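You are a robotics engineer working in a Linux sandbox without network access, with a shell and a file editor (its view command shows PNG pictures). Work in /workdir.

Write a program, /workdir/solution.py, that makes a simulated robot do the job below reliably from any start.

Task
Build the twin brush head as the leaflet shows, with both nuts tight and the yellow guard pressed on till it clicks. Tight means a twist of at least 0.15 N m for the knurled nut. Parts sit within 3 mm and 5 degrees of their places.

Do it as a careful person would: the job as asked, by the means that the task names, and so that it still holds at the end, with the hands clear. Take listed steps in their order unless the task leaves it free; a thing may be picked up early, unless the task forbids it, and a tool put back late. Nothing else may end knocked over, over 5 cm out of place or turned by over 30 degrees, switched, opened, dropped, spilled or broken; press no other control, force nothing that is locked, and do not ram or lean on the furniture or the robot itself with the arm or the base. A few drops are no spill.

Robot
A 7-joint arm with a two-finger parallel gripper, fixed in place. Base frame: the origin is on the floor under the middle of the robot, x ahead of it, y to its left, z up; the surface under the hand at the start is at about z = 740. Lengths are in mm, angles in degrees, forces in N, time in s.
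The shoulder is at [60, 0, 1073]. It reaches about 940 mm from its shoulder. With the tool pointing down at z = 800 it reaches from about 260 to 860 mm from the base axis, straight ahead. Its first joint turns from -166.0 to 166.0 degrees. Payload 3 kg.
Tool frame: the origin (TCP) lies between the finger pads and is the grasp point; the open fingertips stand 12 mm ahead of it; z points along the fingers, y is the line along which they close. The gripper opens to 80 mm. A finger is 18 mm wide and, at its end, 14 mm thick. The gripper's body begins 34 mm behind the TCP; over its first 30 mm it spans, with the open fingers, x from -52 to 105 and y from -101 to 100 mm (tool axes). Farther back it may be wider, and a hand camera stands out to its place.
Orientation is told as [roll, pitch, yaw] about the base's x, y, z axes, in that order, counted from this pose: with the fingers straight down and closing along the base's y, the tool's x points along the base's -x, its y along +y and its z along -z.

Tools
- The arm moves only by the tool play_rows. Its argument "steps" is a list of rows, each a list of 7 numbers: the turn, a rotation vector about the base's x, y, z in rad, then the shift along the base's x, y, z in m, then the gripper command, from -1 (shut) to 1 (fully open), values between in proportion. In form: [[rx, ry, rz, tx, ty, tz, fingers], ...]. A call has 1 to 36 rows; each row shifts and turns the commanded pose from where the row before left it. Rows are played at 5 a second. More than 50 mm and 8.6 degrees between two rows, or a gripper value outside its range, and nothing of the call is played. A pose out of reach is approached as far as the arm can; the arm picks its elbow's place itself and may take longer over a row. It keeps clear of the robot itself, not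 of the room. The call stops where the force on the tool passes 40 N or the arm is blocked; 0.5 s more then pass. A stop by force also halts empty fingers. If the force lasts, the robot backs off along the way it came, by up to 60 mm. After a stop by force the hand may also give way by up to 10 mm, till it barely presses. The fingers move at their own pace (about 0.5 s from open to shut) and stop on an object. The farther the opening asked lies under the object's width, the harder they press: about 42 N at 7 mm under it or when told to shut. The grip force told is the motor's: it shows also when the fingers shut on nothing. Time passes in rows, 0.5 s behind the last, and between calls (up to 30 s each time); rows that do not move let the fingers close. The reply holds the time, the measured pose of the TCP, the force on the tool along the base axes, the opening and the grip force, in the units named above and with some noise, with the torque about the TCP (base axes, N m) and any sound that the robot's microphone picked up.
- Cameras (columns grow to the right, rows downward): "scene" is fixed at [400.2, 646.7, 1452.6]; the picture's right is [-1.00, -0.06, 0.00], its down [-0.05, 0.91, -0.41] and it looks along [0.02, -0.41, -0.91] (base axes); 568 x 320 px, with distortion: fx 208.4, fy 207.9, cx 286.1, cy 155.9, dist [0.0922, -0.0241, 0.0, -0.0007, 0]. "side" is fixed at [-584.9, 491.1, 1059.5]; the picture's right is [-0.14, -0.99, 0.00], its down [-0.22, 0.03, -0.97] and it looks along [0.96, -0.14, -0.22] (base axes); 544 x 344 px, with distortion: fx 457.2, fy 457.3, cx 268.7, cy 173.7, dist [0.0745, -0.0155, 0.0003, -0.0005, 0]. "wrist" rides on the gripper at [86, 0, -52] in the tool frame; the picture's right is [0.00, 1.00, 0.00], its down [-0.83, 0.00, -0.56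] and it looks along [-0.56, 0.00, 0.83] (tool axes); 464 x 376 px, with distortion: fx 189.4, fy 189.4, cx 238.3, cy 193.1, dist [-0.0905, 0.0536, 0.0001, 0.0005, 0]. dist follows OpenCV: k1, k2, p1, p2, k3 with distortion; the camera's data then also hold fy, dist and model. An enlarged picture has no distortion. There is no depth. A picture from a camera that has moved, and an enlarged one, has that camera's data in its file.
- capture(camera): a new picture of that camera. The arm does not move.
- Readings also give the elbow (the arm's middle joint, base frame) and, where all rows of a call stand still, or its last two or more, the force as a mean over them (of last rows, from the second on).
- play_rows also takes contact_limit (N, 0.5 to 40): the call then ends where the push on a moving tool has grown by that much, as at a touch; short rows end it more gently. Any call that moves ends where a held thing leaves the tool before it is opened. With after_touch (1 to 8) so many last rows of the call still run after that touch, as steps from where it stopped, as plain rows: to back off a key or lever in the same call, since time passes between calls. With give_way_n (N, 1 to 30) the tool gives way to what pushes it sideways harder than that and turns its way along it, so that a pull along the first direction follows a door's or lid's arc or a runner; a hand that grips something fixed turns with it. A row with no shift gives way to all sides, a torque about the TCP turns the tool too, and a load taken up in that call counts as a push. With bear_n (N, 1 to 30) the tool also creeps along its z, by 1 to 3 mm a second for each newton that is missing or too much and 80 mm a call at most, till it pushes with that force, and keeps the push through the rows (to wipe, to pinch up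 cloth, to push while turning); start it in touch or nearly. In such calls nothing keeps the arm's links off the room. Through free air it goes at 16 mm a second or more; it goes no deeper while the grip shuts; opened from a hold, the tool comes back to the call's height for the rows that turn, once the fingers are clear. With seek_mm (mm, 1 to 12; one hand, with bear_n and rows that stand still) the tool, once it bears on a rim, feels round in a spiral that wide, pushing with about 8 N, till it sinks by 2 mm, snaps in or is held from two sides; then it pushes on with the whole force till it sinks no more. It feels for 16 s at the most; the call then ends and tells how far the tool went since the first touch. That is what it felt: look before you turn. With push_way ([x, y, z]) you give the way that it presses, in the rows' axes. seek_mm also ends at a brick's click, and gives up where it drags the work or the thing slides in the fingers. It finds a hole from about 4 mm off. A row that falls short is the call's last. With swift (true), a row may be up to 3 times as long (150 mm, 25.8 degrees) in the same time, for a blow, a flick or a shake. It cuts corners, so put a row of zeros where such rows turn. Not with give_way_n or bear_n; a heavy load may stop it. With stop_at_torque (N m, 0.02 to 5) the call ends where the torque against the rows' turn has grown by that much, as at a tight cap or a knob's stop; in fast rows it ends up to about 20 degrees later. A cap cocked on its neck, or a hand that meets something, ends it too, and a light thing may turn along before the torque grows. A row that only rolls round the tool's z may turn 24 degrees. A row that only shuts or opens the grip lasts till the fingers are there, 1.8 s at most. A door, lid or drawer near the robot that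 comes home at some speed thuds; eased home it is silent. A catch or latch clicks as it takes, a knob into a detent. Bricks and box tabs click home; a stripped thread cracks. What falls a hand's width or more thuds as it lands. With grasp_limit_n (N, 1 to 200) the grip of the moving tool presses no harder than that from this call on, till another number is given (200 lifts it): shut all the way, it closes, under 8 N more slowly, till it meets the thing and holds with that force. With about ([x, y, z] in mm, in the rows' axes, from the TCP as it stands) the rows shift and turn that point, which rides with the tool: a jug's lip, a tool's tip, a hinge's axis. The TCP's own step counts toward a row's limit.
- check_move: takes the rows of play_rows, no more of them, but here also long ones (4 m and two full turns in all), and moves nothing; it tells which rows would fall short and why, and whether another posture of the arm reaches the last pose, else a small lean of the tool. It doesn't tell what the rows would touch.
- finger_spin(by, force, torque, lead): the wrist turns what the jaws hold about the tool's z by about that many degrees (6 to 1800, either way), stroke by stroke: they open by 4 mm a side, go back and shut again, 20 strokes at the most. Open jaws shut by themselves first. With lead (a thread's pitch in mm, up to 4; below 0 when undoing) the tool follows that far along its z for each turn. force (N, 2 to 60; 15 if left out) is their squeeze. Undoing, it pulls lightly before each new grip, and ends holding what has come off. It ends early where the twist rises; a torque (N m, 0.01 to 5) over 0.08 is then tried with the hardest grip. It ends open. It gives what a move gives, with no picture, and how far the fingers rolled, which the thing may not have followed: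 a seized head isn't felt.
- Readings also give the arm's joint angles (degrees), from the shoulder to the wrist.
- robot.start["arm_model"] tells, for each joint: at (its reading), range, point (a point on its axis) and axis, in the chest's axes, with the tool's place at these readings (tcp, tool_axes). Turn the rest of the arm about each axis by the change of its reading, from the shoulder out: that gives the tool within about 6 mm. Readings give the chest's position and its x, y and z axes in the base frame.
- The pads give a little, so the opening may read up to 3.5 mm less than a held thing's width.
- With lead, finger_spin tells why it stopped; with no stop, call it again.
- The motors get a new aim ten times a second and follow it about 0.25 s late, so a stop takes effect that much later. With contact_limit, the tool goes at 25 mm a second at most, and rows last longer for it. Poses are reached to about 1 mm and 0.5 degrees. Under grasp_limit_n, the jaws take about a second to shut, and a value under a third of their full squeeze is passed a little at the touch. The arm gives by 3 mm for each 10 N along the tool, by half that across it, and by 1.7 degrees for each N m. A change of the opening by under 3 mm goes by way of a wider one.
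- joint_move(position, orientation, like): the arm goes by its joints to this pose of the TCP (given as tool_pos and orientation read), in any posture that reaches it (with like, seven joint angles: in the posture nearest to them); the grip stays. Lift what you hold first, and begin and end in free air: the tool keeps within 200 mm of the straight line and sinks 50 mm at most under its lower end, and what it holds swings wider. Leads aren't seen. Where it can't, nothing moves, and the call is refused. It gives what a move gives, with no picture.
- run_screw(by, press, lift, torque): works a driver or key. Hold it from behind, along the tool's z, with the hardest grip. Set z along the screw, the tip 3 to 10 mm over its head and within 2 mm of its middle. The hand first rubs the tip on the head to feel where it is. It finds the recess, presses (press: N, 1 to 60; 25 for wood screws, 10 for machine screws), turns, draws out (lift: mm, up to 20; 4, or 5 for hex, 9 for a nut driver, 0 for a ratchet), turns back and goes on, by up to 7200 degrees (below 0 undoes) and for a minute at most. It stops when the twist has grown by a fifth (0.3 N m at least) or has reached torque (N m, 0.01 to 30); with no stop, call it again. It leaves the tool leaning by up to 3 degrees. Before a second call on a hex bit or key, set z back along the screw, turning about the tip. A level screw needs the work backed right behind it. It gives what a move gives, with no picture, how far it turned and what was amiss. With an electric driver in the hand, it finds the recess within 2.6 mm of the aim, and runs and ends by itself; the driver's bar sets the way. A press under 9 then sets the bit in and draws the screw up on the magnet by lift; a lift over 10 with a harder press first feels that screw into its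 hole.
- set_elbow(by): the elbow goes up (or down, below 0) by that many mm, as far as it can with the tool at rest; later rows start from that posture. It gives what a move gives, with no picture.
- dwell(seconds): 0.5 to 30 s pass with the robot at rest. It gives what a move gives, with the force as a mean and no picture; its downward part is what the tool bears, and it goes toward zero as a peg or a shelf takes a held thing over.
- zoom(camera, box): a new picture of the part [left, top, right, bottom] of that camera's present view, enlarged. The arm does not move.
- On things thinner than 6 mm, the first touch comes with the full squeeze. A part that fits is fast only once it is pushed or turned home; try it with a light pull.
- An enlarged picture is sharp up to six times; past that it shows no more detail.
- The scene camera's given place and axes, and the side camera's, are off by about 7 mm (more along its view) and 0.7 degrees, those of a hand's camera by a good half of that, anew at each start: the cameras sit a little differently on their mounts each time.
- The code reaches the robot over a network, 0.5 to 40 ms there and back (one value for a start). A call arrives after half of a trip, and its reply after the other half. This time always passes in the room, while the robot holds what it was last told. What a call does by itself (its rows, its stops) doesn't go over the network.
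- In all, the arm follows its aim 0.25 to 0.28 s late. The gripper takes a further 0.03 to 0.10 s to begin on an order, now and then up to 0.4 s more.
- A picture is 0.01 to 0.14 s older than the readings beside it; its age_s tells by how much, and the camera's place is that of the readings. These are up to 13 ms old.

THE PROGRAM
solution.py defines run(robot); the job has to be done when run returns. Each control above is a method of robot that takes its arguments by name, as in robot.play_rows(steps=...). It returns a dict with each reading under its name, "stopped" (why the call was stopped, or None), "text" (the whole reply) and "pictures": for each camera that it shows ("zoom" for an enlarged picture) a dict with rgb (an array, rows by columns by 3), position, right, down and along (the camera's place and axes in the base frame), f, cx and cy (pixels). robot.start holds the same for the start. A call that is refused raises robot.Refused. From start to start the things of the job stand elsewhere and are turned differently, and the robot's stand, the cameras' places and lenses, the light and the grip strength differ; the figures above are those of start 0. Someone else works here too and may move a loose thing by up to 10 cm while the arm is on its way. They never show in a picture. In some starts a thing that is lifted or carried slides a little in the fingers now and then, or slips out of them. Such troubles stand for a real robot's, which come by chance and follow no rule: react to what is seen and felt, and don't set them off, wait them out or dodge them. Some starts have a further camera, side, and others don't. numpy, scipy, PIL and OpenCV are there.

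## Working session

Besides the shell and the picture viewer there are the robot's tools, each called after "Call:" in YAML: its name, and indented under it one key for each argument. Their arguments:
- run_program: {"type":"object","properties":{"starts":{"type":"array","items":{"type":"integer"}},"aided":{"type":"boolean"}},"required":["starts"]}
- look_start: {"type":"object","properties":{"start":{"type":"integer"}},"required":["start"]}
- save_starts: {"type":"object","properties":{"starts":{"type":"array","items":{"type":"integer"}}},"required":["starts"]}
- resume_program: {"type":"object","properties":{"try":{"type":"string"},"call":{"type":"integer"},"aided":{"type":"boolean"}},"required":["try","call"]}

Start 0 reads:
time: 0.0
tool_pos: [476.9, 150.4, 1022.7]
orientation: [0.0, 0.0, 0.0]
force: [0.7, 0.3, 0.7]
moment: [0.0, 0.01, -0.02]
finger_gap: 80.1
grip_force: 0.1
joint angles: [19.5, -14.4, 0.3, 142.2, 0.1, 52.2, 19.8]
elbow: [64.9, 0.6, 1400.9]
chest position: [0.0, 0.2, 1073.0]
chest axes: [[1.0, 0.0, 0.0], [0.0, 1.0, 0.0], [0.0, 0.0, 1.0]]
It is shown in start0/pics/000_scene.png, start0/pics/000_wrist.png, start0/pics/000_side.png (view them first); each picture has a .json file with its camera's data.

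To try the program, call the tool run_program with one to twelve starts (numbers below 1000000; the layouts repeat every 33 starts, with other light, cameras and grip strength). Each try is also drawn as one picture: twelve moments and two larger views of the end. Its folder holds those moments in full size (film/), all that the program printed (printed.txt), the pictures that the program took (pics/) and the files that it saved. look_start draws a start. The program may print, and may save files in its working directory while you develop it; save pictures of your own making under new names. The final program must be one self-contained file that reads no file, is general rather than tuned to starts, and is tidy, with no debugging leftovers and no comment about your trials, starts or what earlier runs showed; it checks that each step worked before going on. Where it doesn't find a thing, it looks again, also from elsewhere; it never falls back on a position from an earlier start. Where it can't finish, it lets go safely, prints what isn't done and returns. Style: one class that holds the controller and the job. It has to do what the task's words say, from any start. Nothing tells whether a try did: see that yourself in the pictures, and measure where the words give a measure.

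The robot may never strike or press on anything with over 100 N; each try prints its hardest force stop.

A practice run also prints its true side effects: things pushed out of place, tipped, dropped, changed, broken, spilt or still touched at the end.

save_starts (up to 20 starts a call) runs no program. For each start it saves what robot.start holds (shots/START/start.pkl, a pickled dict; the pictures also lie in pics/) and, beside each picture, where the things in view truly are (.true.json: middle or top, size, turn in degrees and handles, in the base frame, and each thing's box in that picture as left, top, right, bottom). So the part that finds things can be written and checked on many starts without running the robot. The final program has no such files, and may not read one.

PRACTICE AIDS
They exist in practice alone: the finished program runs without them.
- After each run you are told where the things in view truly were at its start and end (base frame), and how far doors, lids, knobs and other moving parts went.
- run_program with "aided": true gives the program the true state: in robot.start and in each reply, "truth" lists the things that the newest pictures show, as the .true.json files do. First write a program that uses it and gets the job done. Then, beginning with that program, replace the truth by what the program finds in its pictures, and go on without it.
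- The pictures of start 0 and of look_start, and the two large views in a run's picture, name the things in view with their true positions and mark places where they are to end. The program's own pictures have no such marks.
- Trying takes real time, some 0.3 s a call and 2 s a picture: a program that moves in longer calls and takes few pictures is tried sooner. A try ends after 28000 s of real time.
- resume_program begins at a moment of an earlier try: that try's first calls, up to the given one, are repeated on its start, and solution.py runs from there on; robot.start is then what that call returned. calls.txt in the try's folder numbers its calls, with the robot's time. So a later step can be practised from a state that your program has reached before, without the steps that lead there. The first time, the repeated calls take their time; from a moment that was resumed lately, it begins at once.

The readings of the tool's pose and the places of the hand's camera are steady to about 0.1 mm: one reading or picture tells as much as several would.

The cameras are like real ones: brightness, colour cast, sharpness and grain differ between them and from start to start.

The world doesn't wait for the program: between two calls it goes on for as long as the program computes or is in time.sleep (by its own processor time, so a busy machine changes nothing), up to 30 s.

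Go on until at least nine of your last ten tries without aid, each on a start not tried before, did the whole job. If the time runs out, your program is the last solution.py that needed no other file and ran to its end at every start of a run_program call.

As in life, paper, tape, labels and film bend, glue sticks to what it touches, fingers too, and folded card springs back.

```bash
cd /workdir; ls -laR . | head -50; cat start0/pics/*.json; nproc; free -g; python3 -V
```

```text
.:
total 16
drwxr-xr-x  4 agent agent 4096 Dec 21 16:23 .
drwxr-xr-x 22 root  root  4096 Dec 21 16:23 ..
drwxr-xr-x  2 agent agent 4096 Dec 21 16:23 pics
drwxr-xr-x  3 agent agent 4096 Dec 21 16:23 start0

./pics:
total 8
drwxr-xr-x 2 agent agent 4096 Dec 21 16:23 .
drwxr-xr-x 4 agent agent 4096 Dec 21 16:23 ..

./start0:
total 12
drwxr-xr-x 3 agent agent 4096 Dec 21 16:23 .
drwxr-xr-x 4 agent agent 4096 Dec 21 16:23 ..
drwxr-xr-x 2 agent agent 4096 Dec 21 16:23 pics

./start0/pics:
total 820
drwxr-xr-x 2 agent agent   4096 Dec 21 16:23 .
drwxr-xr-x 3 agent agent   4096 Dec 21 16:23 ..
-rw-r--r-- 1 agent agent    271 Jan  1  1970 000_scene.json
-rw-r--r-- 1 agent agent 291001 Jan  1  1970 000_scene.png
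-rw-r--r-- 1 agent agent    275 Jan  1  1970 000_side.json
-rw-r--r-- 1 agent agent 280095 Jan  1  1970 000_side.png
-rw-r--r-- 1 agent agent    268 Jan  1  1970 000_wrist.json
-rw-r--r-- 1 agent agent 240908 Jan  1  1970 000_wrist.png
{"position": [400.2, 646.7, 1452.6], "right": [-0.9984, -0.0558, 0.0], "down": [-0.0508, 0.91, -0.4114], "along": [0.0229, -0.4107, -0.9115], "f": 208.4, "cx": 286.1, "cy": 155.9, "fy": 207.9, "dist": [0.0922, -0.0241, 0.0, -0.0007, 0], "model": "radial", "age_s": 0.116}{"position": [-584.9, 491.1, 1059.5], "right": [-0.143, -0.9897, 0.0], "down": [-0.2211, 0.0319, -0.9747], "along": [0.9647, -0.1394, -0.2234], "f": 457.2, "cx": 268.7, "cy": 173.7, "fy": 457.3, "dist": [0.0745, -0.0155, 0.0003, -0.0005, 0], "model": "radial", "age_s": 0.13}{"position": [390.8, 150.1, 1075.3], "right": [-0.0026, 1.0, 0.0011], "down": [0.8272, 0.0016, 0.562], "along": [0.562, 0.0023, -0.8272], "f": 189.4, "cx": 238.3, "cy": 193.1, "fy": 189.4, "dist": [-0.0905, 0.0536, 0.0001, 0.0005, 0], "model": "radial", "age_s": 0.11}2
               total        used        free      shared  buff/cache   available
Mem:               3           0           3           0           0           3
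Swap:              0           0           0
Python 3.13.15
```

View /workdir/start0/pics/000_scene.png

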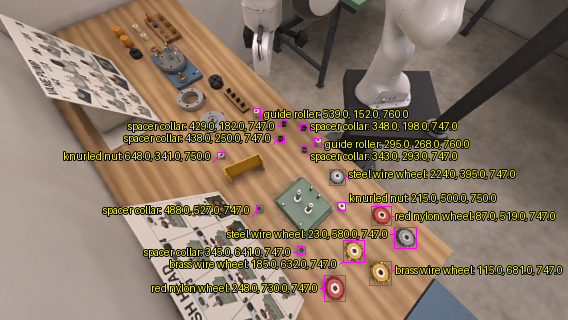

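View /workdir/start0/pics/000_wrist.png

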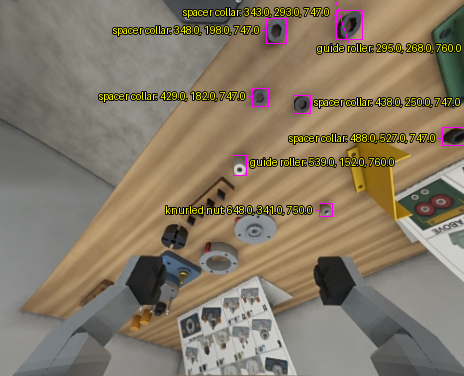

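View /workdir/start0/pics/000_side.png

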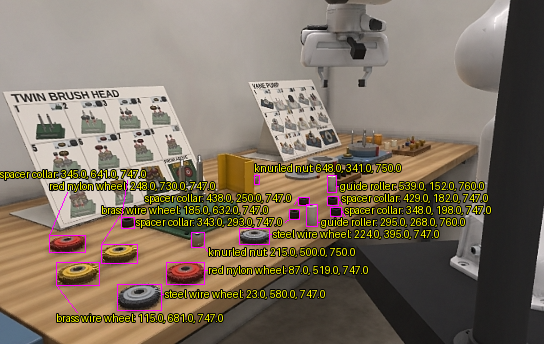

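Call:
save_starts:
  starts: [0,1,2,3,4,5,6,7,8,9,10,11,12,13,14,15,16,17,18,19]

```text
shots/0: start.pkl, pics/000_scene.true.json, pics/000_wrist.true.json, pics/000_side.true.json
shots/1: start.pkl, pics/000_scene.true.json, pics/000_wrist.true.json, pics/000_side.true.json
shots/2: start.pkl, pics/000_scene.true.json, pics/000_wrist.true.json, pics/000_side.true.json
shots/3: start.pkl, pics/000_scene.true.json, pics/000_wrist.true.json, pics/000_side.true.json
shots/4: start.pkl, pics/000_scene.true.json, pics/000_wrist.true.json, pics/000_side.true.json
shots/5: start.pkl, pics/000_scene.true.json, pics/000_wrist.true.json, pics/000_side.true.json
shots/6: start.pkl, pics/000_scene.true.json, pics/000_wrist.true.json, pics/000_side.true.json
shots/7: start.pkl, pics/000_scene.true.json, pics/000_wrist.true.json, pics/000_side.true.json
shots/8: start.pkl, pics/000_scene.true.json, pics/000_wrist.true.json, pics/000_side.true.json
shots/9: start.pkl, pics/000_scene.true.json, pics/000_wrist.true.json, pics/000_side.true.json
shots/10: start.pkl, pics/000_scene.true.json, pics/000_wrist.true.json, pics/000_side.true.json
shots/11: start.pkl, pics/000_scene.true.json, pics/000_wrist.true.json, pics/000_side.true.json
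shots/12: start.pkl, pics/000_scene.true.json, pics/000_wrist.true.json, pics/000_side.true.json
shots/13: start.pkl, pics/000_scene.true.json, pics/000_wrist.true.json, pics/000_side.true.json
shots/14: start.pkl, pics/000_scene.true.json, pics/000_wrist.true.json, pics/000_side.true.json
shots/15: start.pkl, pics/000_scene.true.json, pics/000_wrist.true.json, pics/000_side.true.json
shots/16: start.pkl, pics/000_scene.true.json, pics/000_wrist.true.json, pics/000_side.true.json
shots/17: start.pkl, pics/000_scene.true.json, pics/000_wrist.true.json, pics/000_side.true.json
shots/18: start.pkl, pics/000_scene.true.json, pics/000_wrist.true.json, pics/000_side.true.json
shots/19: start.pkl, pics/000_scene.true.json, pics/000_wrist.true.json, pics/000_side.true.json
```

```bash
cd /workdir; cat > solution.py <<'E'
import numpy as np
def run(robot):
    s = robot.start
    print({k:(v if k not in('pictures',) else list(v)) for k,v in s.items()})
    r = robot.zoom(camera='side', box=[0,80,210,230])
    print(r['text'])
    print({k:(v if k!='rgb' else v.shape) for k,v in r['pictures']['zoom'].items()})
    robot.zoom(camera='side', box=[0,80,110,160])
    robot.zoom(camera='side', box=[90,80,200,160])
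    robot.zoom(camera='side', box=[20,140,130,230])
    robot.zoom(camera='side', box=[110,140,220,230])
    robot.zoom(camera='scene', box=[120,180,320,320])
    robot.zoom(camera='scene', box=[210,140,350,240])
E
```

```text
(no output)
```

Call:
run_program:
  starts: [0]
  aided: true

```text
start 0: the program ran to its end; ended at 0 s after 7 calls; force stops 0; side effects: none; picture: runs/002_start0/film.png
truly, at the start (base frame, mm): steel wire wheel middle [23.0, 580.0, 747.0], turned -136.0 degrees; spacer collar middle [429.0, 182.0, 747.0], turned -4.0 degrees; steel wire wheel middle [224.0, 395.0, 747.0], turned 24.0 degrees; spacer collar middle [348.0, 198.0, 747.0], turned -101.0 degrees; brass wire wheel middle [115.0, 681.0, 747.0], turned -138.0 degrees; spacer collar middle [438.0, 250.0, 747.0], turned -146.0 degrees; brass wire wheel middle [185.0, 632.0, 747.0], turned -20.0 degrees; spacer collar middle [343.0, 293.0, 747.0], turned -55.0 degrees; red nylon wheel middle [248.0, 730.0, 747.0], turned -158.0 degrees; spacer collar middle [345.0, 641.0, 747.0], turned -31.0 degrees; red nylon wheel middle [87.0, 519.0, 747.0], turned -81.0 degrees; spacer collar middle [488.0, 527.0, 747.0], turned -72.0 degrees; guide roller middle [539.0, 152.0, 760.0], turned -11.0 degrees; guide roller middle [295.0, 268.0, 760.0], turned -34.0 degrees; knurled nut middle [648.0, 341.0, 750.0], turned 88.0 degrees; knurled nut middle [215.0, 500.0, 750.0], turned 135.0 degrees
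truly, at the end (base frame, mm): steel wire wheel middle [23.0, 580.0, 747.0], turned -136.0 degrees; spacer collar middle [429.0, 182.0, 747.0], turned -4.0 degrees; steel wire wheel middle [224.0, 395.0, 747.0], turned 24.0 degrees; spacer collar middle [348.0, 198.0, 747.0], turned -101.0 degrees; brass wire wheel middle [115.0, 681.0, 747.0], turned -138.0 degrees; spacer collar middle [438.0, 250.0, 747.0], turned -146.0 degrees; brass wire wheel middle [185.0, 632.0, 747.0], turned -20.0 degrees; spacer collar middle [343.0, 293.0, 747.0], turned -55.0 degrees; red nylon wheel middle [248.0, 730.0, 747.0], turned -158.0 degrees; spacer collar middle [345.0, 641.0, 747.0], turned -31.0 degrees; red nylon wheel middle [87.0, 519.0, 747.0], turned -81.0 degrees; spacer collar middle [488.0, 527.0, 747.0], turned -72.0 degrees; guide roller middle [539.0, 152.0, 760.0], turned -11.0 degrees; guide roller middle [295.0, 268.0, 760.0], turned -34.0 degrees; knurled nut middle [648.0, 341.0, 750.0], turned 88.0 degrees; knurled nut middle [215.0, 500.0, 750.0], turned 135.0 degrees
, 754.0]}, {'name': 'brass wire wheel', 'centre': [185.0, 632.0, 747.0], 'size': [57.0, 58.0, 14.0], 'yaw': -20.0, 'tilt': 0, 'foot_top_z': [740.0, 754.0]}, {'name': 'spacer collar', 'centre': [343.0, 293.0, 747.0], 'size': [24.0, 24.0, 14.0], 'yaw': -55.0, 'tilt': 0, 'foot_top_z': [740.0, 754.0]}, {'name': 'red nylon wheel', 'centre': [248.0, 730.0, 747.0], 'size': [57.0, 58.0, 14.0], 'yaw': -158.0, 'tilt': 0, 'foot_top_z': [740.0, 754.0]}, {'name': 'spacer collar', 'centre': [345.0, 641.0, 747.0], 'size': [24.0, 24.0, 14.0], 'yaw': -31.0, 'tilt': 0, 'foot_top_z': [740.0, 754.0]}, {'name': 'red nylon wheel', 'centre': [87.0, 519.0, 747.0], 'size': [57.0, 58.0, 14.0], 'yaw': -81.0, 'tilt': 0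, 'foot_top_z': [740.0, 754.0]}, {'name': 'spacer collar', 'centre': [488.0, 527.0, 747.0], 'size': [24.0, 24.0, 14.0], 'yaw': -72.0, 'tilt': 0, 'foot_top_z': [740.0, 754.0]}, {'name': 'guide roller', 'centre': [539.0, 152.0, 760.0], 'size': [22.0, 22.0, 40.0], 'yaw': -11.0, 'tilt': 0, 'foot_top_z': [740.0, 780.0]}, {'name': 'guide roller', 'centre': [295.0, 268.0, 760.0], 'size': [22.0, 22.0, 40.0], 'yaw': -34.0, 'tilt': 0, 'foot_top_z': [740.0, 780.0]}, {'name': 'knurled nut', 'centre': [648.0, 341.0, 750.0], 'size': [24.0, 24.0, 21.0], 'yaw': 88.0, 'tilt': 0, 'foot_top_z': [740.0, 761.0]}, {'name': 'knurled nut', 'centre': [215.0, 500.0, 750.0], 'size': [24.0, 24.0, 21.0], 'yaw': 135.0, 'tilt': 0, 'foot_top_z': [740.0, 761.0]}], 'pictures': ['scene', 'wrist', 'side'], 'arm_model': {'at': [19.53, -14.42, 0.29, 142.2, 0.09, 52.22, 19.76], 'range': [[-164.0, 164.0], [-99.0, 99.0], [-164.0, 164.0], [6.0, 174.0], [-164.0, 164.0], [-33.0, 179.0], [-209.0, 119.0]], 'point': [[60.0, 0.0, 0.0], [60.0, 0.0, 0.0], [-14.2, -26.3, 306.0], [61.0, 0.8, 326.6], [394.1, 120.6, 156.5], [394.1, 120.6, 156.5], [476.9, 150.4, 49.5]], 'axis': [[0.0, 0.0, 1.0], [-0.3344, 0.9424, 0.0], [-0.2347, -0.0833, 0.9685], [-0.3391, 0.9408, -0.0013], [0.7438, 0.2672, -0.6127], [-0.3382, 0.9411, -0.0001], [-0.0001, -0.0001, -1.0]], 'slides': [False, False, False, False, False, False, False], 'tcp': [476.9, 150.4, -50.5], 'tool_axes': [[-1.0, 0.0, 0.0001], [0.0, 1.0, -0.0001], [-0.0001, -0.0001, -1.0]]}}
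2.31 times; it has an f, cx and cy of its own
{'position': array([-584.9,  491.1, 1059.5]), 'right': array([-0.143 , -0.9897,  0.    ]), 'down': array([-0.2211,  0.0319, -0.9747]), 'along': array([ 0.9647, -0.1394, -0.2234]), 'f': 1057.4, 'cx': 630.0, 'cy': 215.6, 'age_s': 0.114, 'rgb': (346, 544, 3)}
```

```bash
cd /workdir; ls -R runs | head -60; cat shots/0/pics/000_scene.true.json; cat runs/002_start0/calls.txt; ls shots/*/pics | head -20
```

```text
runs:
002_start0

runs/002_start0:
calls.txt
film
film.png
pics
printed.txt
solution.py

runs/002_start0/film:
00_0s.png
01_0s.png
02_0s.png
03_0s.png
04_0s.png
05_0s.png
06_0s.png
07_0s.png
08_0s.png
09_0s.png
10_0s.png
11_0s.png

runs/002_start0/pics:
000_scene.json
000_scene.png
000_side.json
000_side.png
000_wrist.json
000_wrist.png
001_zoom.json
001_zoom.png
002_zoom.json
002_zoom.png
003_zoom.json
003_zoom.png
004_zoom.json
004_zoom.png
005_zoom.json
005_zoom.png
006_zoom.json
006_zoom.png
007_zoom.json
007_zoom.png
{"time_s": 0.0, "things": [{"name": "steel wire wheel", "centre": [23.0, 580.0, 747.0], "size": [57.0, 58.0, 14.0], "yaw": -136.0, "tilt": 0, "foot_top_z": [740.0, 754.0], "box": [394, 227, 416, 248]}, {"name": "spacer collar", "centre": [429.0, 182.0, 747.0], "size": [24.0, 24.0, 14.0], "yaw": -4.0, "tilt": 0, "foot_top_z": [740.0, 754.0], "box": [281, 120, 287, 127]}, {"name": "steel wire wheel", "centre": [224.0, 395.0, 747.0], "size": [57.0, 58.0, 14.0], "yaw": 24.0, "tilt": 0, "foot_top_z": [740.0, 754.0], "box": [329, 169, 345, 185]}, {"name": "spacer collar", "centre": [348.0, 198.0, 747.0], "size": [24.0, 24.0, 14.0], "yaw": -101.0, "tilt": 0, "foot_top_z": [740.0, 754.0], "box": [300, 124, 307, 131]}, {"name": "brass wire wheel", "centre": [115.0, 681.0, 747.0], "size": [57.0, 58.0, 14.0], "yaw":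 -138.0, "tilt": 0, "foot_top_z": [740.0, 754.0], "box": [369, 261, 391, 285]}, {"name": "spacer collar", "centre": [438.0, 250.0, 747.0], "size": [24.0, 24.0, 14.0], "yaw": -146.0, "tilt": 0, "foot_top_z": [740.0, 754.0], "box": [277, 135, 284, 142]}, {"name": "brass wire wheel", "centre": [185.0, 632.0, 747.0], "size": [57.0, 58.0, 14.0], "yaw": -20.0, "tilt": 0, "foot_top_z": [740.0, 754.0], "box": [343, 240, 364, 262]}, {"name": "spacer collar", "centre": [343.0, 293.0, 747.0], "size": [24.0, 24.0, 14.0], "yaw": -55.0, "tilt": 0, "foot_top_z": [740.0, 754.0], "box": [301, 146, 307, 153]}, {"name": "red nylon wheel", "centre": [248.0, 730.0, 747.0], "size": [57.0, 58.0, 14.0], "yaw": -158.0, "tilt": 0, "foot_top_z": [740.0, 754.0], "box": [324, 275, 345, 301]}, {"name": "spacer collar", "centre": [345.0, 641.0, 747.0], "size": [24.0, 24.0, 14.0], "yaw": -31.0, "tilt": 0, "foot_top_z": [740.0, 754.0], "box": [297, 246, 305, 254]}, {"name": "red nylon wheel", "centre": [87.0, 519.0, 747.0], "size": [57.0, 58.0, 14.0], "yaw": -81.0, "tilt": 0, "foot_top_z": [740.0, 754.0], "box": [371, 206, 391, 225]}, {"name": "spacer collar", "centre": [488.0, 527.0, 747.0], "size": [24.0, 24.0, 14.0], "yaw": -72.0, "tilt": 0, "foot_top_z": [740.0, 754.0], "box": [256, 205, 263, 213]}, {"name": "guide roller", "centre": [539.0, 152.0, 760.0], "size": [22.0, 22.0, 40.0], "yaw": -11.0, "tilt": 0, "foot_top_z": [740.0, 780.0], "box": [253, 108, 260, 119]}, {"name": "guide roller", "centre": [295.0, 268.0, 760.0], "size": [22.0, 22.0, 40.0], "yaw": -34.0, "tilt": 0, "foot_top_z": [740.0, 780.0], "box": [314, 138, 321, 147]}, {"name": "knurled nut", "centre": [648.0, 341.0, 750.0], "size": [24.0, 24.0, 21.0], "yaw": 88.0, "tilt": 0, "foot_top_z": [740.0, 761.0], "box": [217, 152, 225, 159]},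 {"name": "knurled nut", "centre": [215.0, 500.0, 750.0], "size": [24.0, 24.0, 21.0], "yaw": 135.0, "tilt": 0, "foot_top_z": [740.0, 761.0], "box": [337, 202, 345, 210]}]}1 0.1 s zoom
2 0.1 s zoom
3 0.1 s zoom
4 0.1 s zoom
5 0.1 s zoom
6 0.1 s zoom
7 0.1 s zoom
shots/0/pics:
000_scene.json
000_scene.png
000_scene.true.json
000_side.json
000_side.png
000_side.true.json
000_wrist.json
000_wrist.png
000_wrist.true.json

shots/1/pics:
000_scene.json
000_scene.png
000_scene.true.json
000_side.json
000_side.png
000_side.true.json
000_wrist.json
000_wrist.png
```

View /workdir/runs/002_start0/pics/001_zoom.png

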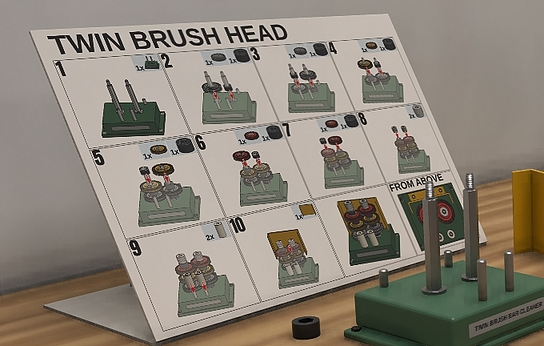

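View /workdir/runs/002_start0/pics/002_zoom.png

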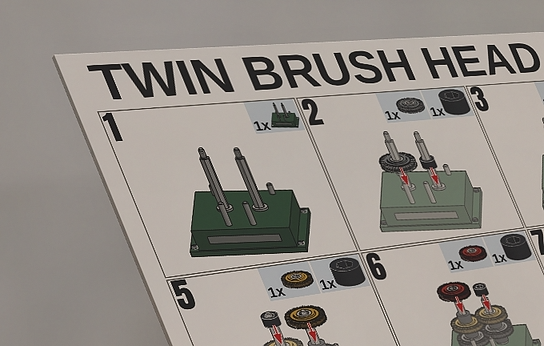

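View /workdir/runs/002_start0/pics/007_zoom.png

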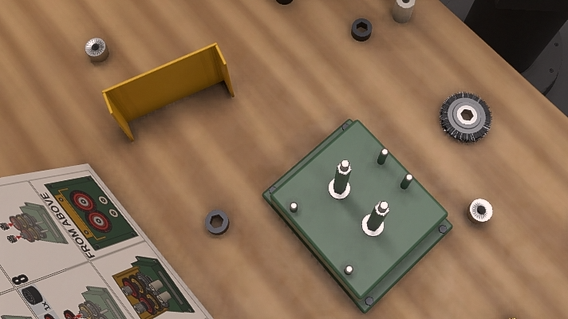

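View /workdir/runs/002_start0/film.png

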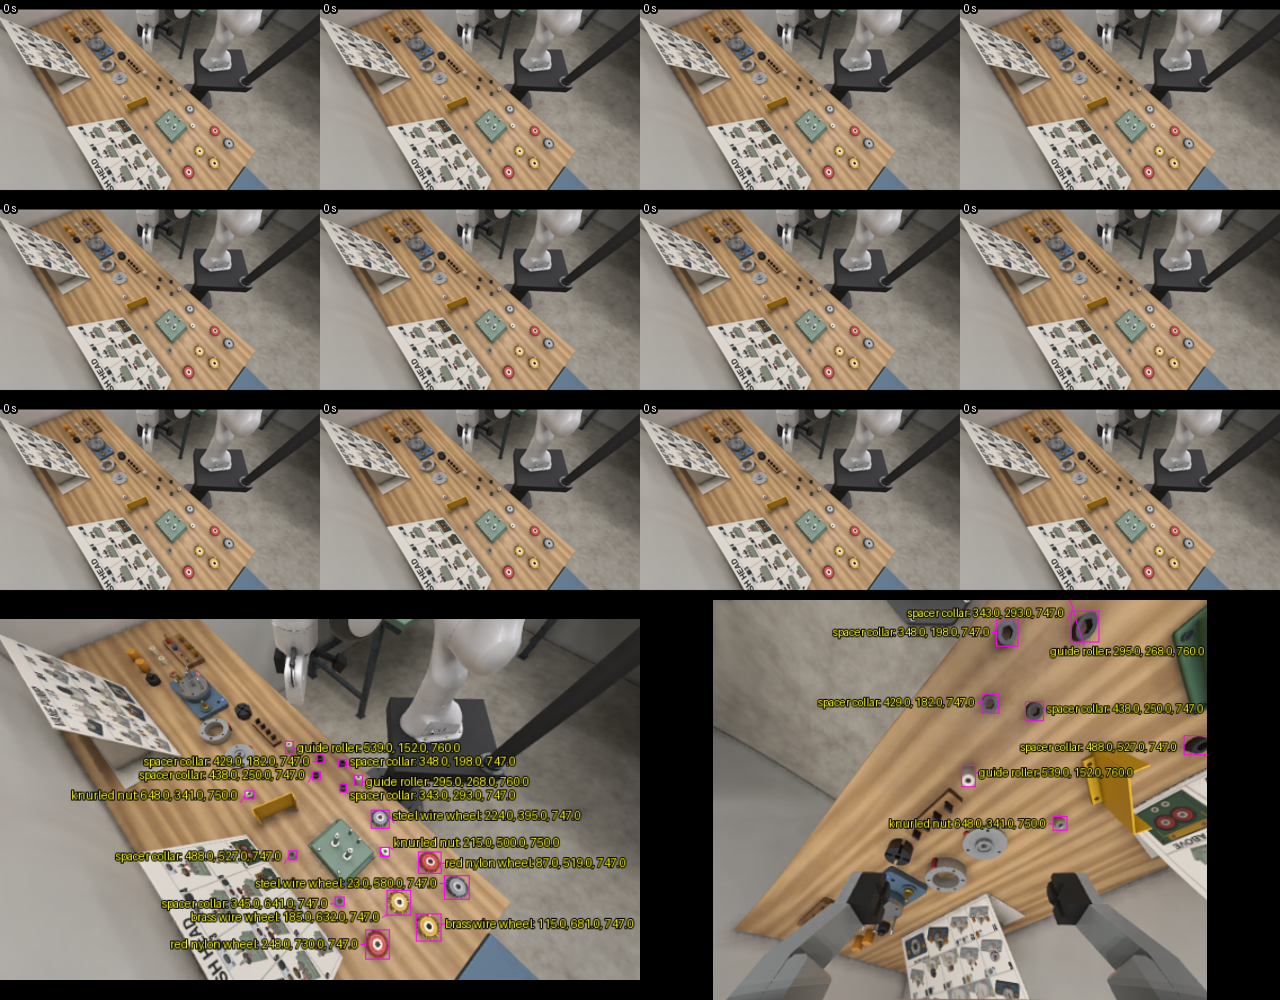

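```bash
cd /workdir; mkdir -p tmp; cat > tmp/mont.py <<'E'
import pickle, numpy as np, cv2, sys
ims=[]
for s in range(20):
    d=pickle.load(open(f'shots/{s}/start.pkl','rb'))
    print(s, d['tool_pos'], d['orientation'], d['joint angles'] if 'joint angles' in d else '', list(d['pictures']), [ (k,p['rgb'].shape[:2], np.round(p['position']), p['f']) for k,p in d['pictures'].items()])
    im=d['pictures']['scene']['rgb'][:,:,::-1].copy()
    im=cv2.resize(im,(568,320))
    cv2.putText(im,str(s),(5,20),0,0.7,(0,255,0),2)
    ims.append(im)
print(d.keys()); print(d['text'])
for k in range(2):
    a=ims[k*10:k*10+10]+[ims[0]*0]*2
    cv2.imwrite(f'tmp/m{k}.png',np.vstack([np.hstack(a[i*3:i*3+3]) for i in range(4)]))
E
python3 tmp/mont.py
```

```text
0 [476.9, 150.4, 1022.7] [0.0, 0.0, 0.0] [19.5, -14.4, 0.3, 142.2, 0.1, 52.2, 19.8] ['scene', 'wrist', 'side'] [('scene', (320, 568), array([ 400.,  647., 1453.]), 208.4), ('wrist', (376, 464), array([ 391.,  150., 1075.]), 189.4), ('side', (344, 544), array([-585.,  491., 1060.]), 457.2)]
1 [53.8, 471.6, 1018.7] [0.0, 0.0, 0.0] [61.8, -10.5, 28.5, 137.4, 6.3, 52.1, 86.0] ['scene', 'wrist', 'side'] [('scene', (320, 568), array([ 401., -494., 1454.]), 249.7), ('wrist', (376, 464), array([ -32.,  472., 1071.]), 189.4), ('side', (344, 544), array([ 452., -522., 1105.]), 457.2)]
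2 [-30.2, 385.5, 1036.5] [0.0, 0.0, 0.0] [71.4, -28.1, 30.8, 148.6, 16.7, 57.2, 89.9] ['scene', 'wrist', 'side'] [('scene', (320, 568), array([ 398.,  646., 1453.]), 195.6), ('wrist', (376, 464), array([-117.,  386., 1089.]), 189.4), ('side', (344, 544), array([ 883., -637., 1326.]), 457.2)]
3 [468.8, 124.8, 1027.5] [0.0, 0.0, 0.0] [16.1, -17.6, 0.8, 144.5, 0.3, 53.1, 16.7] ['scene', 'wrist', 'side'] [('scene', (320, 568), array([  52.,  497., 1453.]), 190.7), ('wrist', (376, 464), array([ 382.,  125., 1080.]), 189.4), ('side', (344, 544), array([1208.,  188., 1236.]), 410.1)]
4 [524.8, -25.3, 1013.7] [0.0, 0.0, 0.0] [1.4, -9.9, -4.5, 138.9, -1.0, 51.0, -2.4] ['scene', 'wrist', 'side'] [('scene', (320, 568), array([  53.,  646., 1454.]), 260.9), ('wrist', (376, 464), array([ 438.,  -26., 1066.]), 189.4), ('side', (344, 544), array([ 288., 1197., 1287.]), 457.2)]
5 [428.6, 48.7, 1003.3] [0.0, 0.0, 0.0] [7.5, -25.9, 0.1, 155.8, 0.0, 50.1, 7.5] ['scene', 'wrist', 'side'] [('scene', (320, 568), array([  56., -647., 1295.]), 213.6), ('wrist', (376, 464), array([ 342.,   49., 1056.]), 189.4), ('side', (344, 544), array([ 192.,  944., 1189.]), 426.2)]
6 [271.3, -412.2, 1036.4] [0.0, 0.0, 0.0] [-60.7, -12.0, -2.1, 137.5, -0.5, 54.5, -62.5] ['scene', 'wrist', 'side'] [('scene', (320, 568), array([ 399., -646., 1293.]), 210.1), ('wrist', (376, 464), array([ 185., -413., 1089.]), 189.4), ('side', (344, 544), array([ 780.,  831., 1434.]), 457.2)]
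7 [315.4, -272.5, 998.1] [0.0, 0.0, 0.0] [-44.7, -25.0, -2.2, 155.9, -1.3, 49.1, -45.8] ['scene', 'wrist', 'side'] [('scene', (320, 568), array([ 225., -650., 1453.]), 173.1), ('wrist', (376, 464), array([ 229., -272., 1050.]), 189.4), ('side', (344, 544), array([-499., -508., 1061.]), 419.7)]
8 [116.1, 510.3, 1016.3] [0.1, 0.0, 0.0] [81.9, -2.2, 1.8, 129.8, 0.1, 52.3, 83.6] ['scene', 'wrist', 'side'] [('scene', (320, 568), array([ 219.,  648., 1292.]), 198.5), ('wrist', (376, 464), array([  30.,  511., 1069.]), 189.4), ('side', (344, 544), array([ 557., -241., 1280.]), 366.5)]
9 [99.9, 511.1, 1020.5] [0.2, 0.1, 0.0] [83.6, -2.6, 2.0, 129.6, 0.2, 52.9, 85.3] ['scene', 'wrist', 'side'] [('scene', (320, 568), array([ 404., -494., 1456.]), 221.4), ('wrist', (376, 464), array([  13.,  511., 1074.]), 189.4), ('side', (344, 544), array([ 472., -570., 1290.]), 457.2)]
10 [399.3, 94.5, 1093.5] [0.0, 0.0, 0.0] [14.4, -36.4, 1.0, 149.6, 0.6, 66.7, 15.0] ['scene', 'wrist', 'side'] [('scene', (320, 568), array([  52., -495., 1454.]), 237.0), ('wrist', (376, 464), array([ 313.,   94., 1146.]), 189.4), ('side', (344, 544), array([ -233., -1175.,  1305.]), 457.2)]
11 [351.1, 132.3, 1095.1] [0.0, 0.0, 0.0] [58.4, -49.6, -28.6, 152.8, -22.3, 74.2, 45.3] ['scene', 'wrist', 'side'] [('scene', (320, 568), array([ 402.,  495., 1294.]), 190.7), ('wrist', (376, 464), array([ 264.,  132., 1148.]), 189.4), ('side', (344, 544), array([  85.,  919., 1206.]), 457.2)]
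12 [379.5, -15.0, 1095.5] [0.0, 0.0, 0.0] [5.3, -43.6, -6.9, 153.7, -5.1, 69.8, 2.1] ['scene', 'wrist', 'side'] [('scene', (320, 568), array([ 221.,  495., 1294.]), 174.3), ('wrist', (376, 464), array([ 292.,  -15., 1148.]), 189.4), ('side', (344, 544), array([ -50., -505., 1247.]), 457.2)]
13 [387.6, 270.9, 1096.0] [0.0, 0.0, 0.0] [39.3, -22.4, 0.2, 138.3, 0.1, 64.1, 39.5] ['scene', 'wrist', 'side'] [('scene', (320, 568), array([ 220.,  647., 1452.]), 200.2), ('wrist', (376, 464), array([ 302.,  271., 1149.]), 189.4), ('side', (344, 544), array([-564.,  724., 1113.]), 457.2)]
14 [117.8, 447.4, 1016.4] [0.0, 0.0, 0.0] [74.1, -12.7, 8.4, 141.3, 2.4, 51.2, 80.8] ['scene', 'wrist', 'side'] [('scene', (320, 568), array([ 219.,  648., 1292.]), 173.1), ('wrist', (376, 464), array([  31.,  448., 1069.]), 189.4), ('side', (344, 544), array([ 722., -419., 1072.]), 457.2)]
15 [209.0, 454.0, 1053.9] [0.0, 0.0, 0.0] [71.4, -10.8, 0.4, 133.5, 0.1, 57.3, 71.8] ['scene', 'wrist', 'side'] [('scene', (320, 568), array([ 225.,  650., 1293.]), 173.1), ('wrist', (376, 464), array([ 122.,  454., 1107.]), 189.4), ('side', (344, 544), array([-414.,  806., 1201.]), 457.2)]
16 [356.6, -207.7, 1095.5] [0.0, 0.0, 0.0] [-30.3, -34.6, -4.2, 148.0, -2.6, 66.5, -32.7] ['scene', 'wrist', 'side'] [('scene', (320, 568), array([  56., -499., 1295.]), 267.9), ('wrist', (376, 464), array([ 270., -207., 1148.]), 189.4), ('side', (344, 544), array([-342., -358., 1131.]), 457.2)]
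17 [475.0, 98.6, 1026.1] [0.0, 0.0, 0.0] [12.4, -17.7, 0.9, 144.8, 0.3, 52.9, 13.1] ['scene', 'wrist', 'side'] [('scene', (320, 568), array([ 221.,  647., 1452.]), 178.3), ('wrist', (376, 464), array([ 389.,   99., 1079.]), 189.4), ('side', (344, 544), array([-508.,  669., 1176.]), 423.1)]
18 [46.7, 515.6, 1048.8] [0.0, 0.0, 0.0] [73.5, -4.2, 17.7, 126.8, 1.5, 57.3, 90.3] ['scene', 'wrist', 'side'] [('scene', (320, 568), array([  53.,  646., 1293.]), 216.0), ('wrist', (376, 464), array([ -40.,  516., 1101.]), 189.4), ('side', (344, 544), array([ 461., -851., 1253.]), 457.2)]
19 [410.7, 258.1, 1012.7] [0.0, 0.0, 0.0] [35.9, -14.9, 0.5, 144.3, 0.1, 50.6, 36.3] ['scene', 'wrist', 'side'] [('scene', (320, 568), array([  54., -494., 1296.]), 265.5), ('wrist', (376, 464), array([ 324.,  258., 1066.]), 189.4), ('side', (344, 544), array([ 357.,  974., 1198.]), 385.9)]
dict_keys(['stopped', 'text', 'time', 'tool_pos', 'orientation', 'force', 'moment', 'finger_gap', 'grip_force', 'joint angles', 'elbow', 'chest position', 'chest axes', 'pictures', 'arm_model'])
time: 0.0
tool_pos: [410.7, 258.1, 1012.7]
orientation: [0.0, 0.0, 0.0]
force: [-1.6, -0.5, 0.6]
moment: [0.02, 0.01, 0.01]
finger_gap: 80.0
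grip_force: 0.1
joint angles: [35.9, -14.9, 0.5, 144.3, 0.1, 50.6, 36.3]
elbow: [59.2, 0.5, 1398.4]
chest position: [-0.0, -0.0, 1073.0]
chest axes: [[1.0, 0.0, 0.0], [0.0, 1.0, 0.0], [0.0, 0.0, 1.0]]
```

View /workdir/tmp/m0.png

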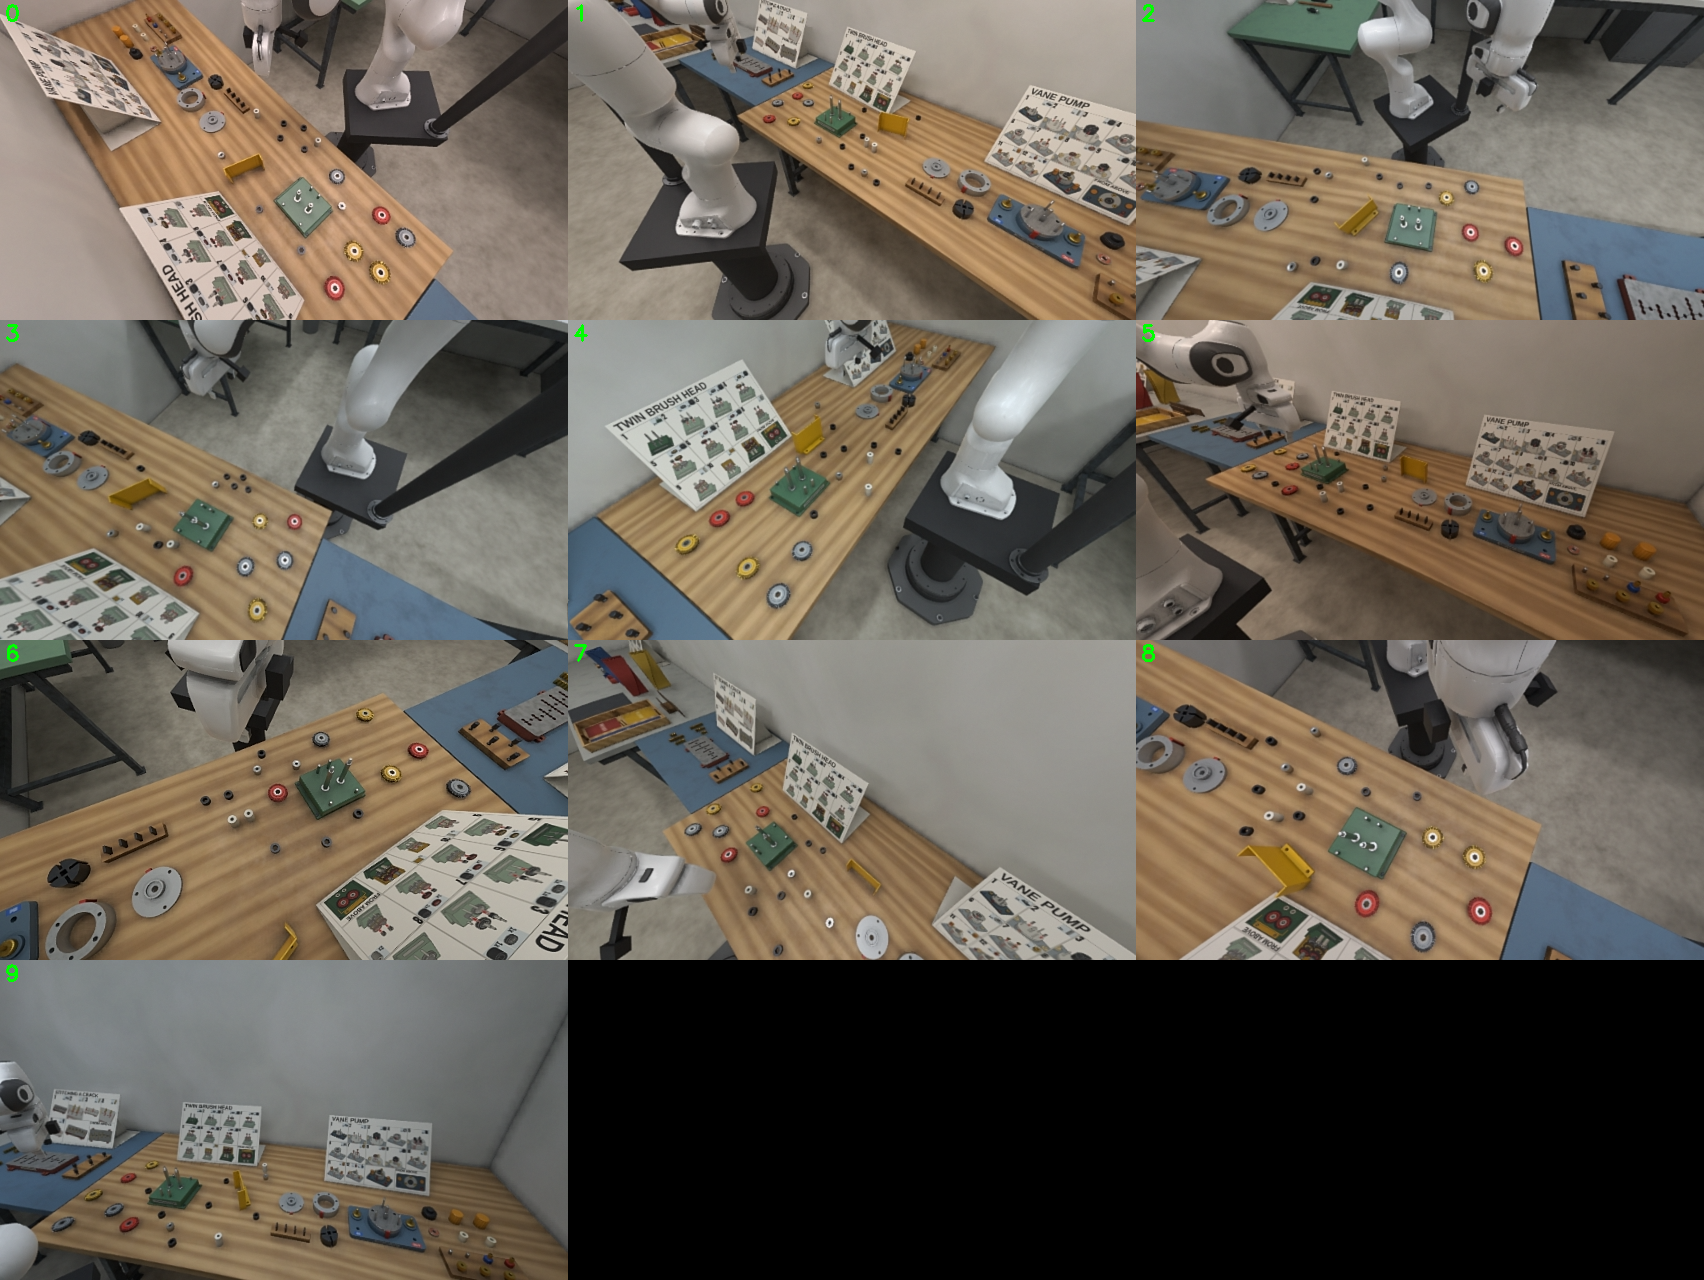

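View /workdir/tmp/m1.png

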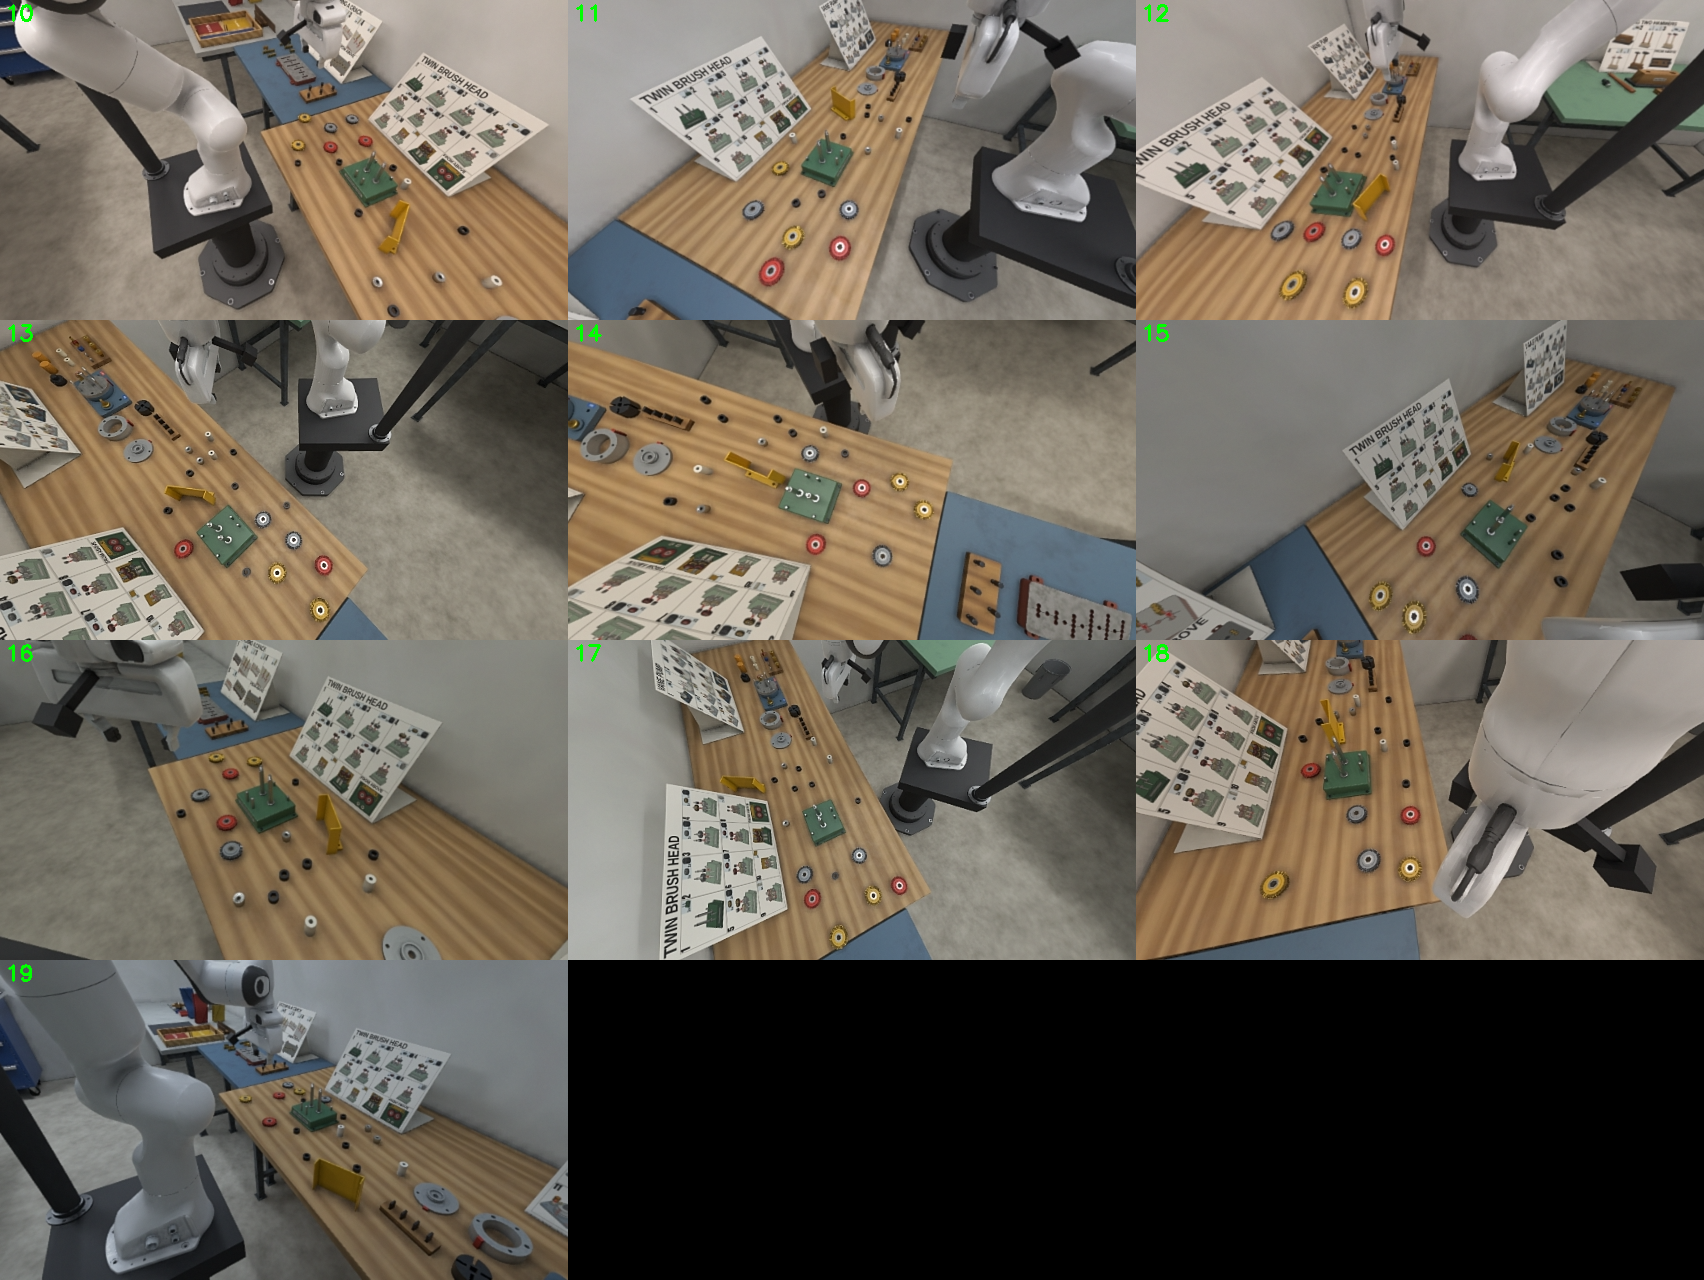

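```bash
cd /workdir; cat > solution.py <<'E'
import numpy as np
def run(robot):
    for cy in (75,110,145,175):
        for cx in (75,120,165,200):
            robot.zoom(camera='scene', box=[cx-40,cy-23,cx+40,cy+23])
E
```

```text
(no output)
```

Call:
run_program:
  starts: [4]
  aided: true

```text
start 4: the program ran to its end; ended at 0 s after 16 calls; force stops 0; side effects: none; picture: runs/003_start4/film.png
truly, at the start (base frame, mm): steel wire wheel middle [327.0, 591.0, 747.0], turned -19.0 degrees; spacer collar middle [490.0, 78.0, 747.0], turned -127.0 degrees; steel wire wheel middle [354.0, 472.0, 747.0], turned 179.0 degrees; spacer collar middle [535.0, 145.0, 747.0], turned 138.0 degrees; brass wire wheel middle [443.0, 584.0, 747.0], turned -74.0 degrees; spacer collar middle [405.0, -1.0, 747.0], turned -134.0 degrees; brass wire wheel middle [634.0, 627.0, 747.0], turned -151.0 degrees; spacer collar middle [311.0, -21.0, 747.0], turned 115.0 degrees; red nylon wheel middle [630.0, 528.0, 747.0], turned 174.0 degrees; spacer collar middle [401.0, 365.0, 747.0], turned -49.0 degrees; red nylon wheel middle [623.0, 437.0, 747.0], turned 86.0 degrees; spacer collar middle [601.0, -2.0, 747.0], turned 129.0 degrees; guide roller middle [305.0, 202.0, 760.0], turned 53.0 degrees; guide roller middle [376.0, 76.0, 760.0], turned 58.0 degrees; knurled nut middle [424.0, 201.0, 750.0], turned -96.0 degrees; knurled nut middle [741.0, -78.0, 750.0], turned 106.0 degrees
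truly, at the end (base frame, mm): steel wire wheel middle [327.0, 591.0, 747.0], turned -19.0 degrees; spacer collar middle [490.0, 78.0, 747.0], turned -127.0 degrees; steel wire wheel middle [354.0, 472.0, 747.0], turned 179.0 degrees; spacer collar middle [535.0, 145.0, 747.0], turned 138.0 degrees; brass wire wheel middle [443.0, 584.0, 747.0], turned -74.0 degrees; spacer collar middle [405.0, -1.0, 747.0], turned -134.0 degrees; brass wire wheel middle [634.0, 627.0, 747.0], turned -151.0 degrees; spacer collar middle [311.0, -21.0, 747.0], turned 115.0 degrees; red nylon wheel middle [630.0, 528.0, 747.0], turned 174.0 degrees; spacer collar middle [401.0, 365.0, 747.0], turned -49.0 degrees; red nylon wheel middle [623.0, 437.0, 747.0], turned 86.0 degrees; spacer collar middle [601.0, -2.0, 747.0], turned 129.0 degrees; guide roller middle [305.0, 202.0, 760.0], turned 53.0 degrees; guide roller middle [376.0, 76.0, 760.0], turned 58.0 degrees; knurled nut middle [424.0, 201.0, 750.0], turned -96.0 degrees; knurled nut middle [741.0, -78.0, 750.0], turned 106.0 degrees
```

```bash
cd /workdir; cat > tmp/grid.py <<'E'
import sys, cv2, numpy as np
# grid.py out cols scale files...
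out=sys.argv[1]; cols=int(sys.argv[2]); sc=float(sys.argv[3]); fs=sys.argv[4:]
ims=[cv2.imread(f) for f in fs]
h=max(i.shape[0] for i in ims); w=max(i.shape[1] for i in ims)
T=[]
for f,i in zip(fs,ims):
    t=np.zeros((h,w,3),np.uint8); t[:i.shape[0],:i.shape[1]]=i
    t=cv2.resize(t,None,fx=sc,fy=sc,interpolation=cv2.INTER_AREA if sc<1 else cv2.INTER_CUBIC)
    cv2.putText(t,f.split('/')[-1][:-4],(3,12),0,0.45,(0,255,0),1)
    T.append(t)
while len(T)%cols: T.append(T[0]*0)
cv2.imwrite(out,np.vstack([np.hstack(T[i:i+cols]) for i in range(0,len(T),cols)]))
E
P=runs/003_start4/pics; python3 tmp/grid.py tmp/a.png 3 1 $P/00[2-3]_zoom.png $P/00[5-9]_zoom.png $P/01[0-2]_zoom.png $P/01[45]_zoom.png
```

```text
(no output)
```

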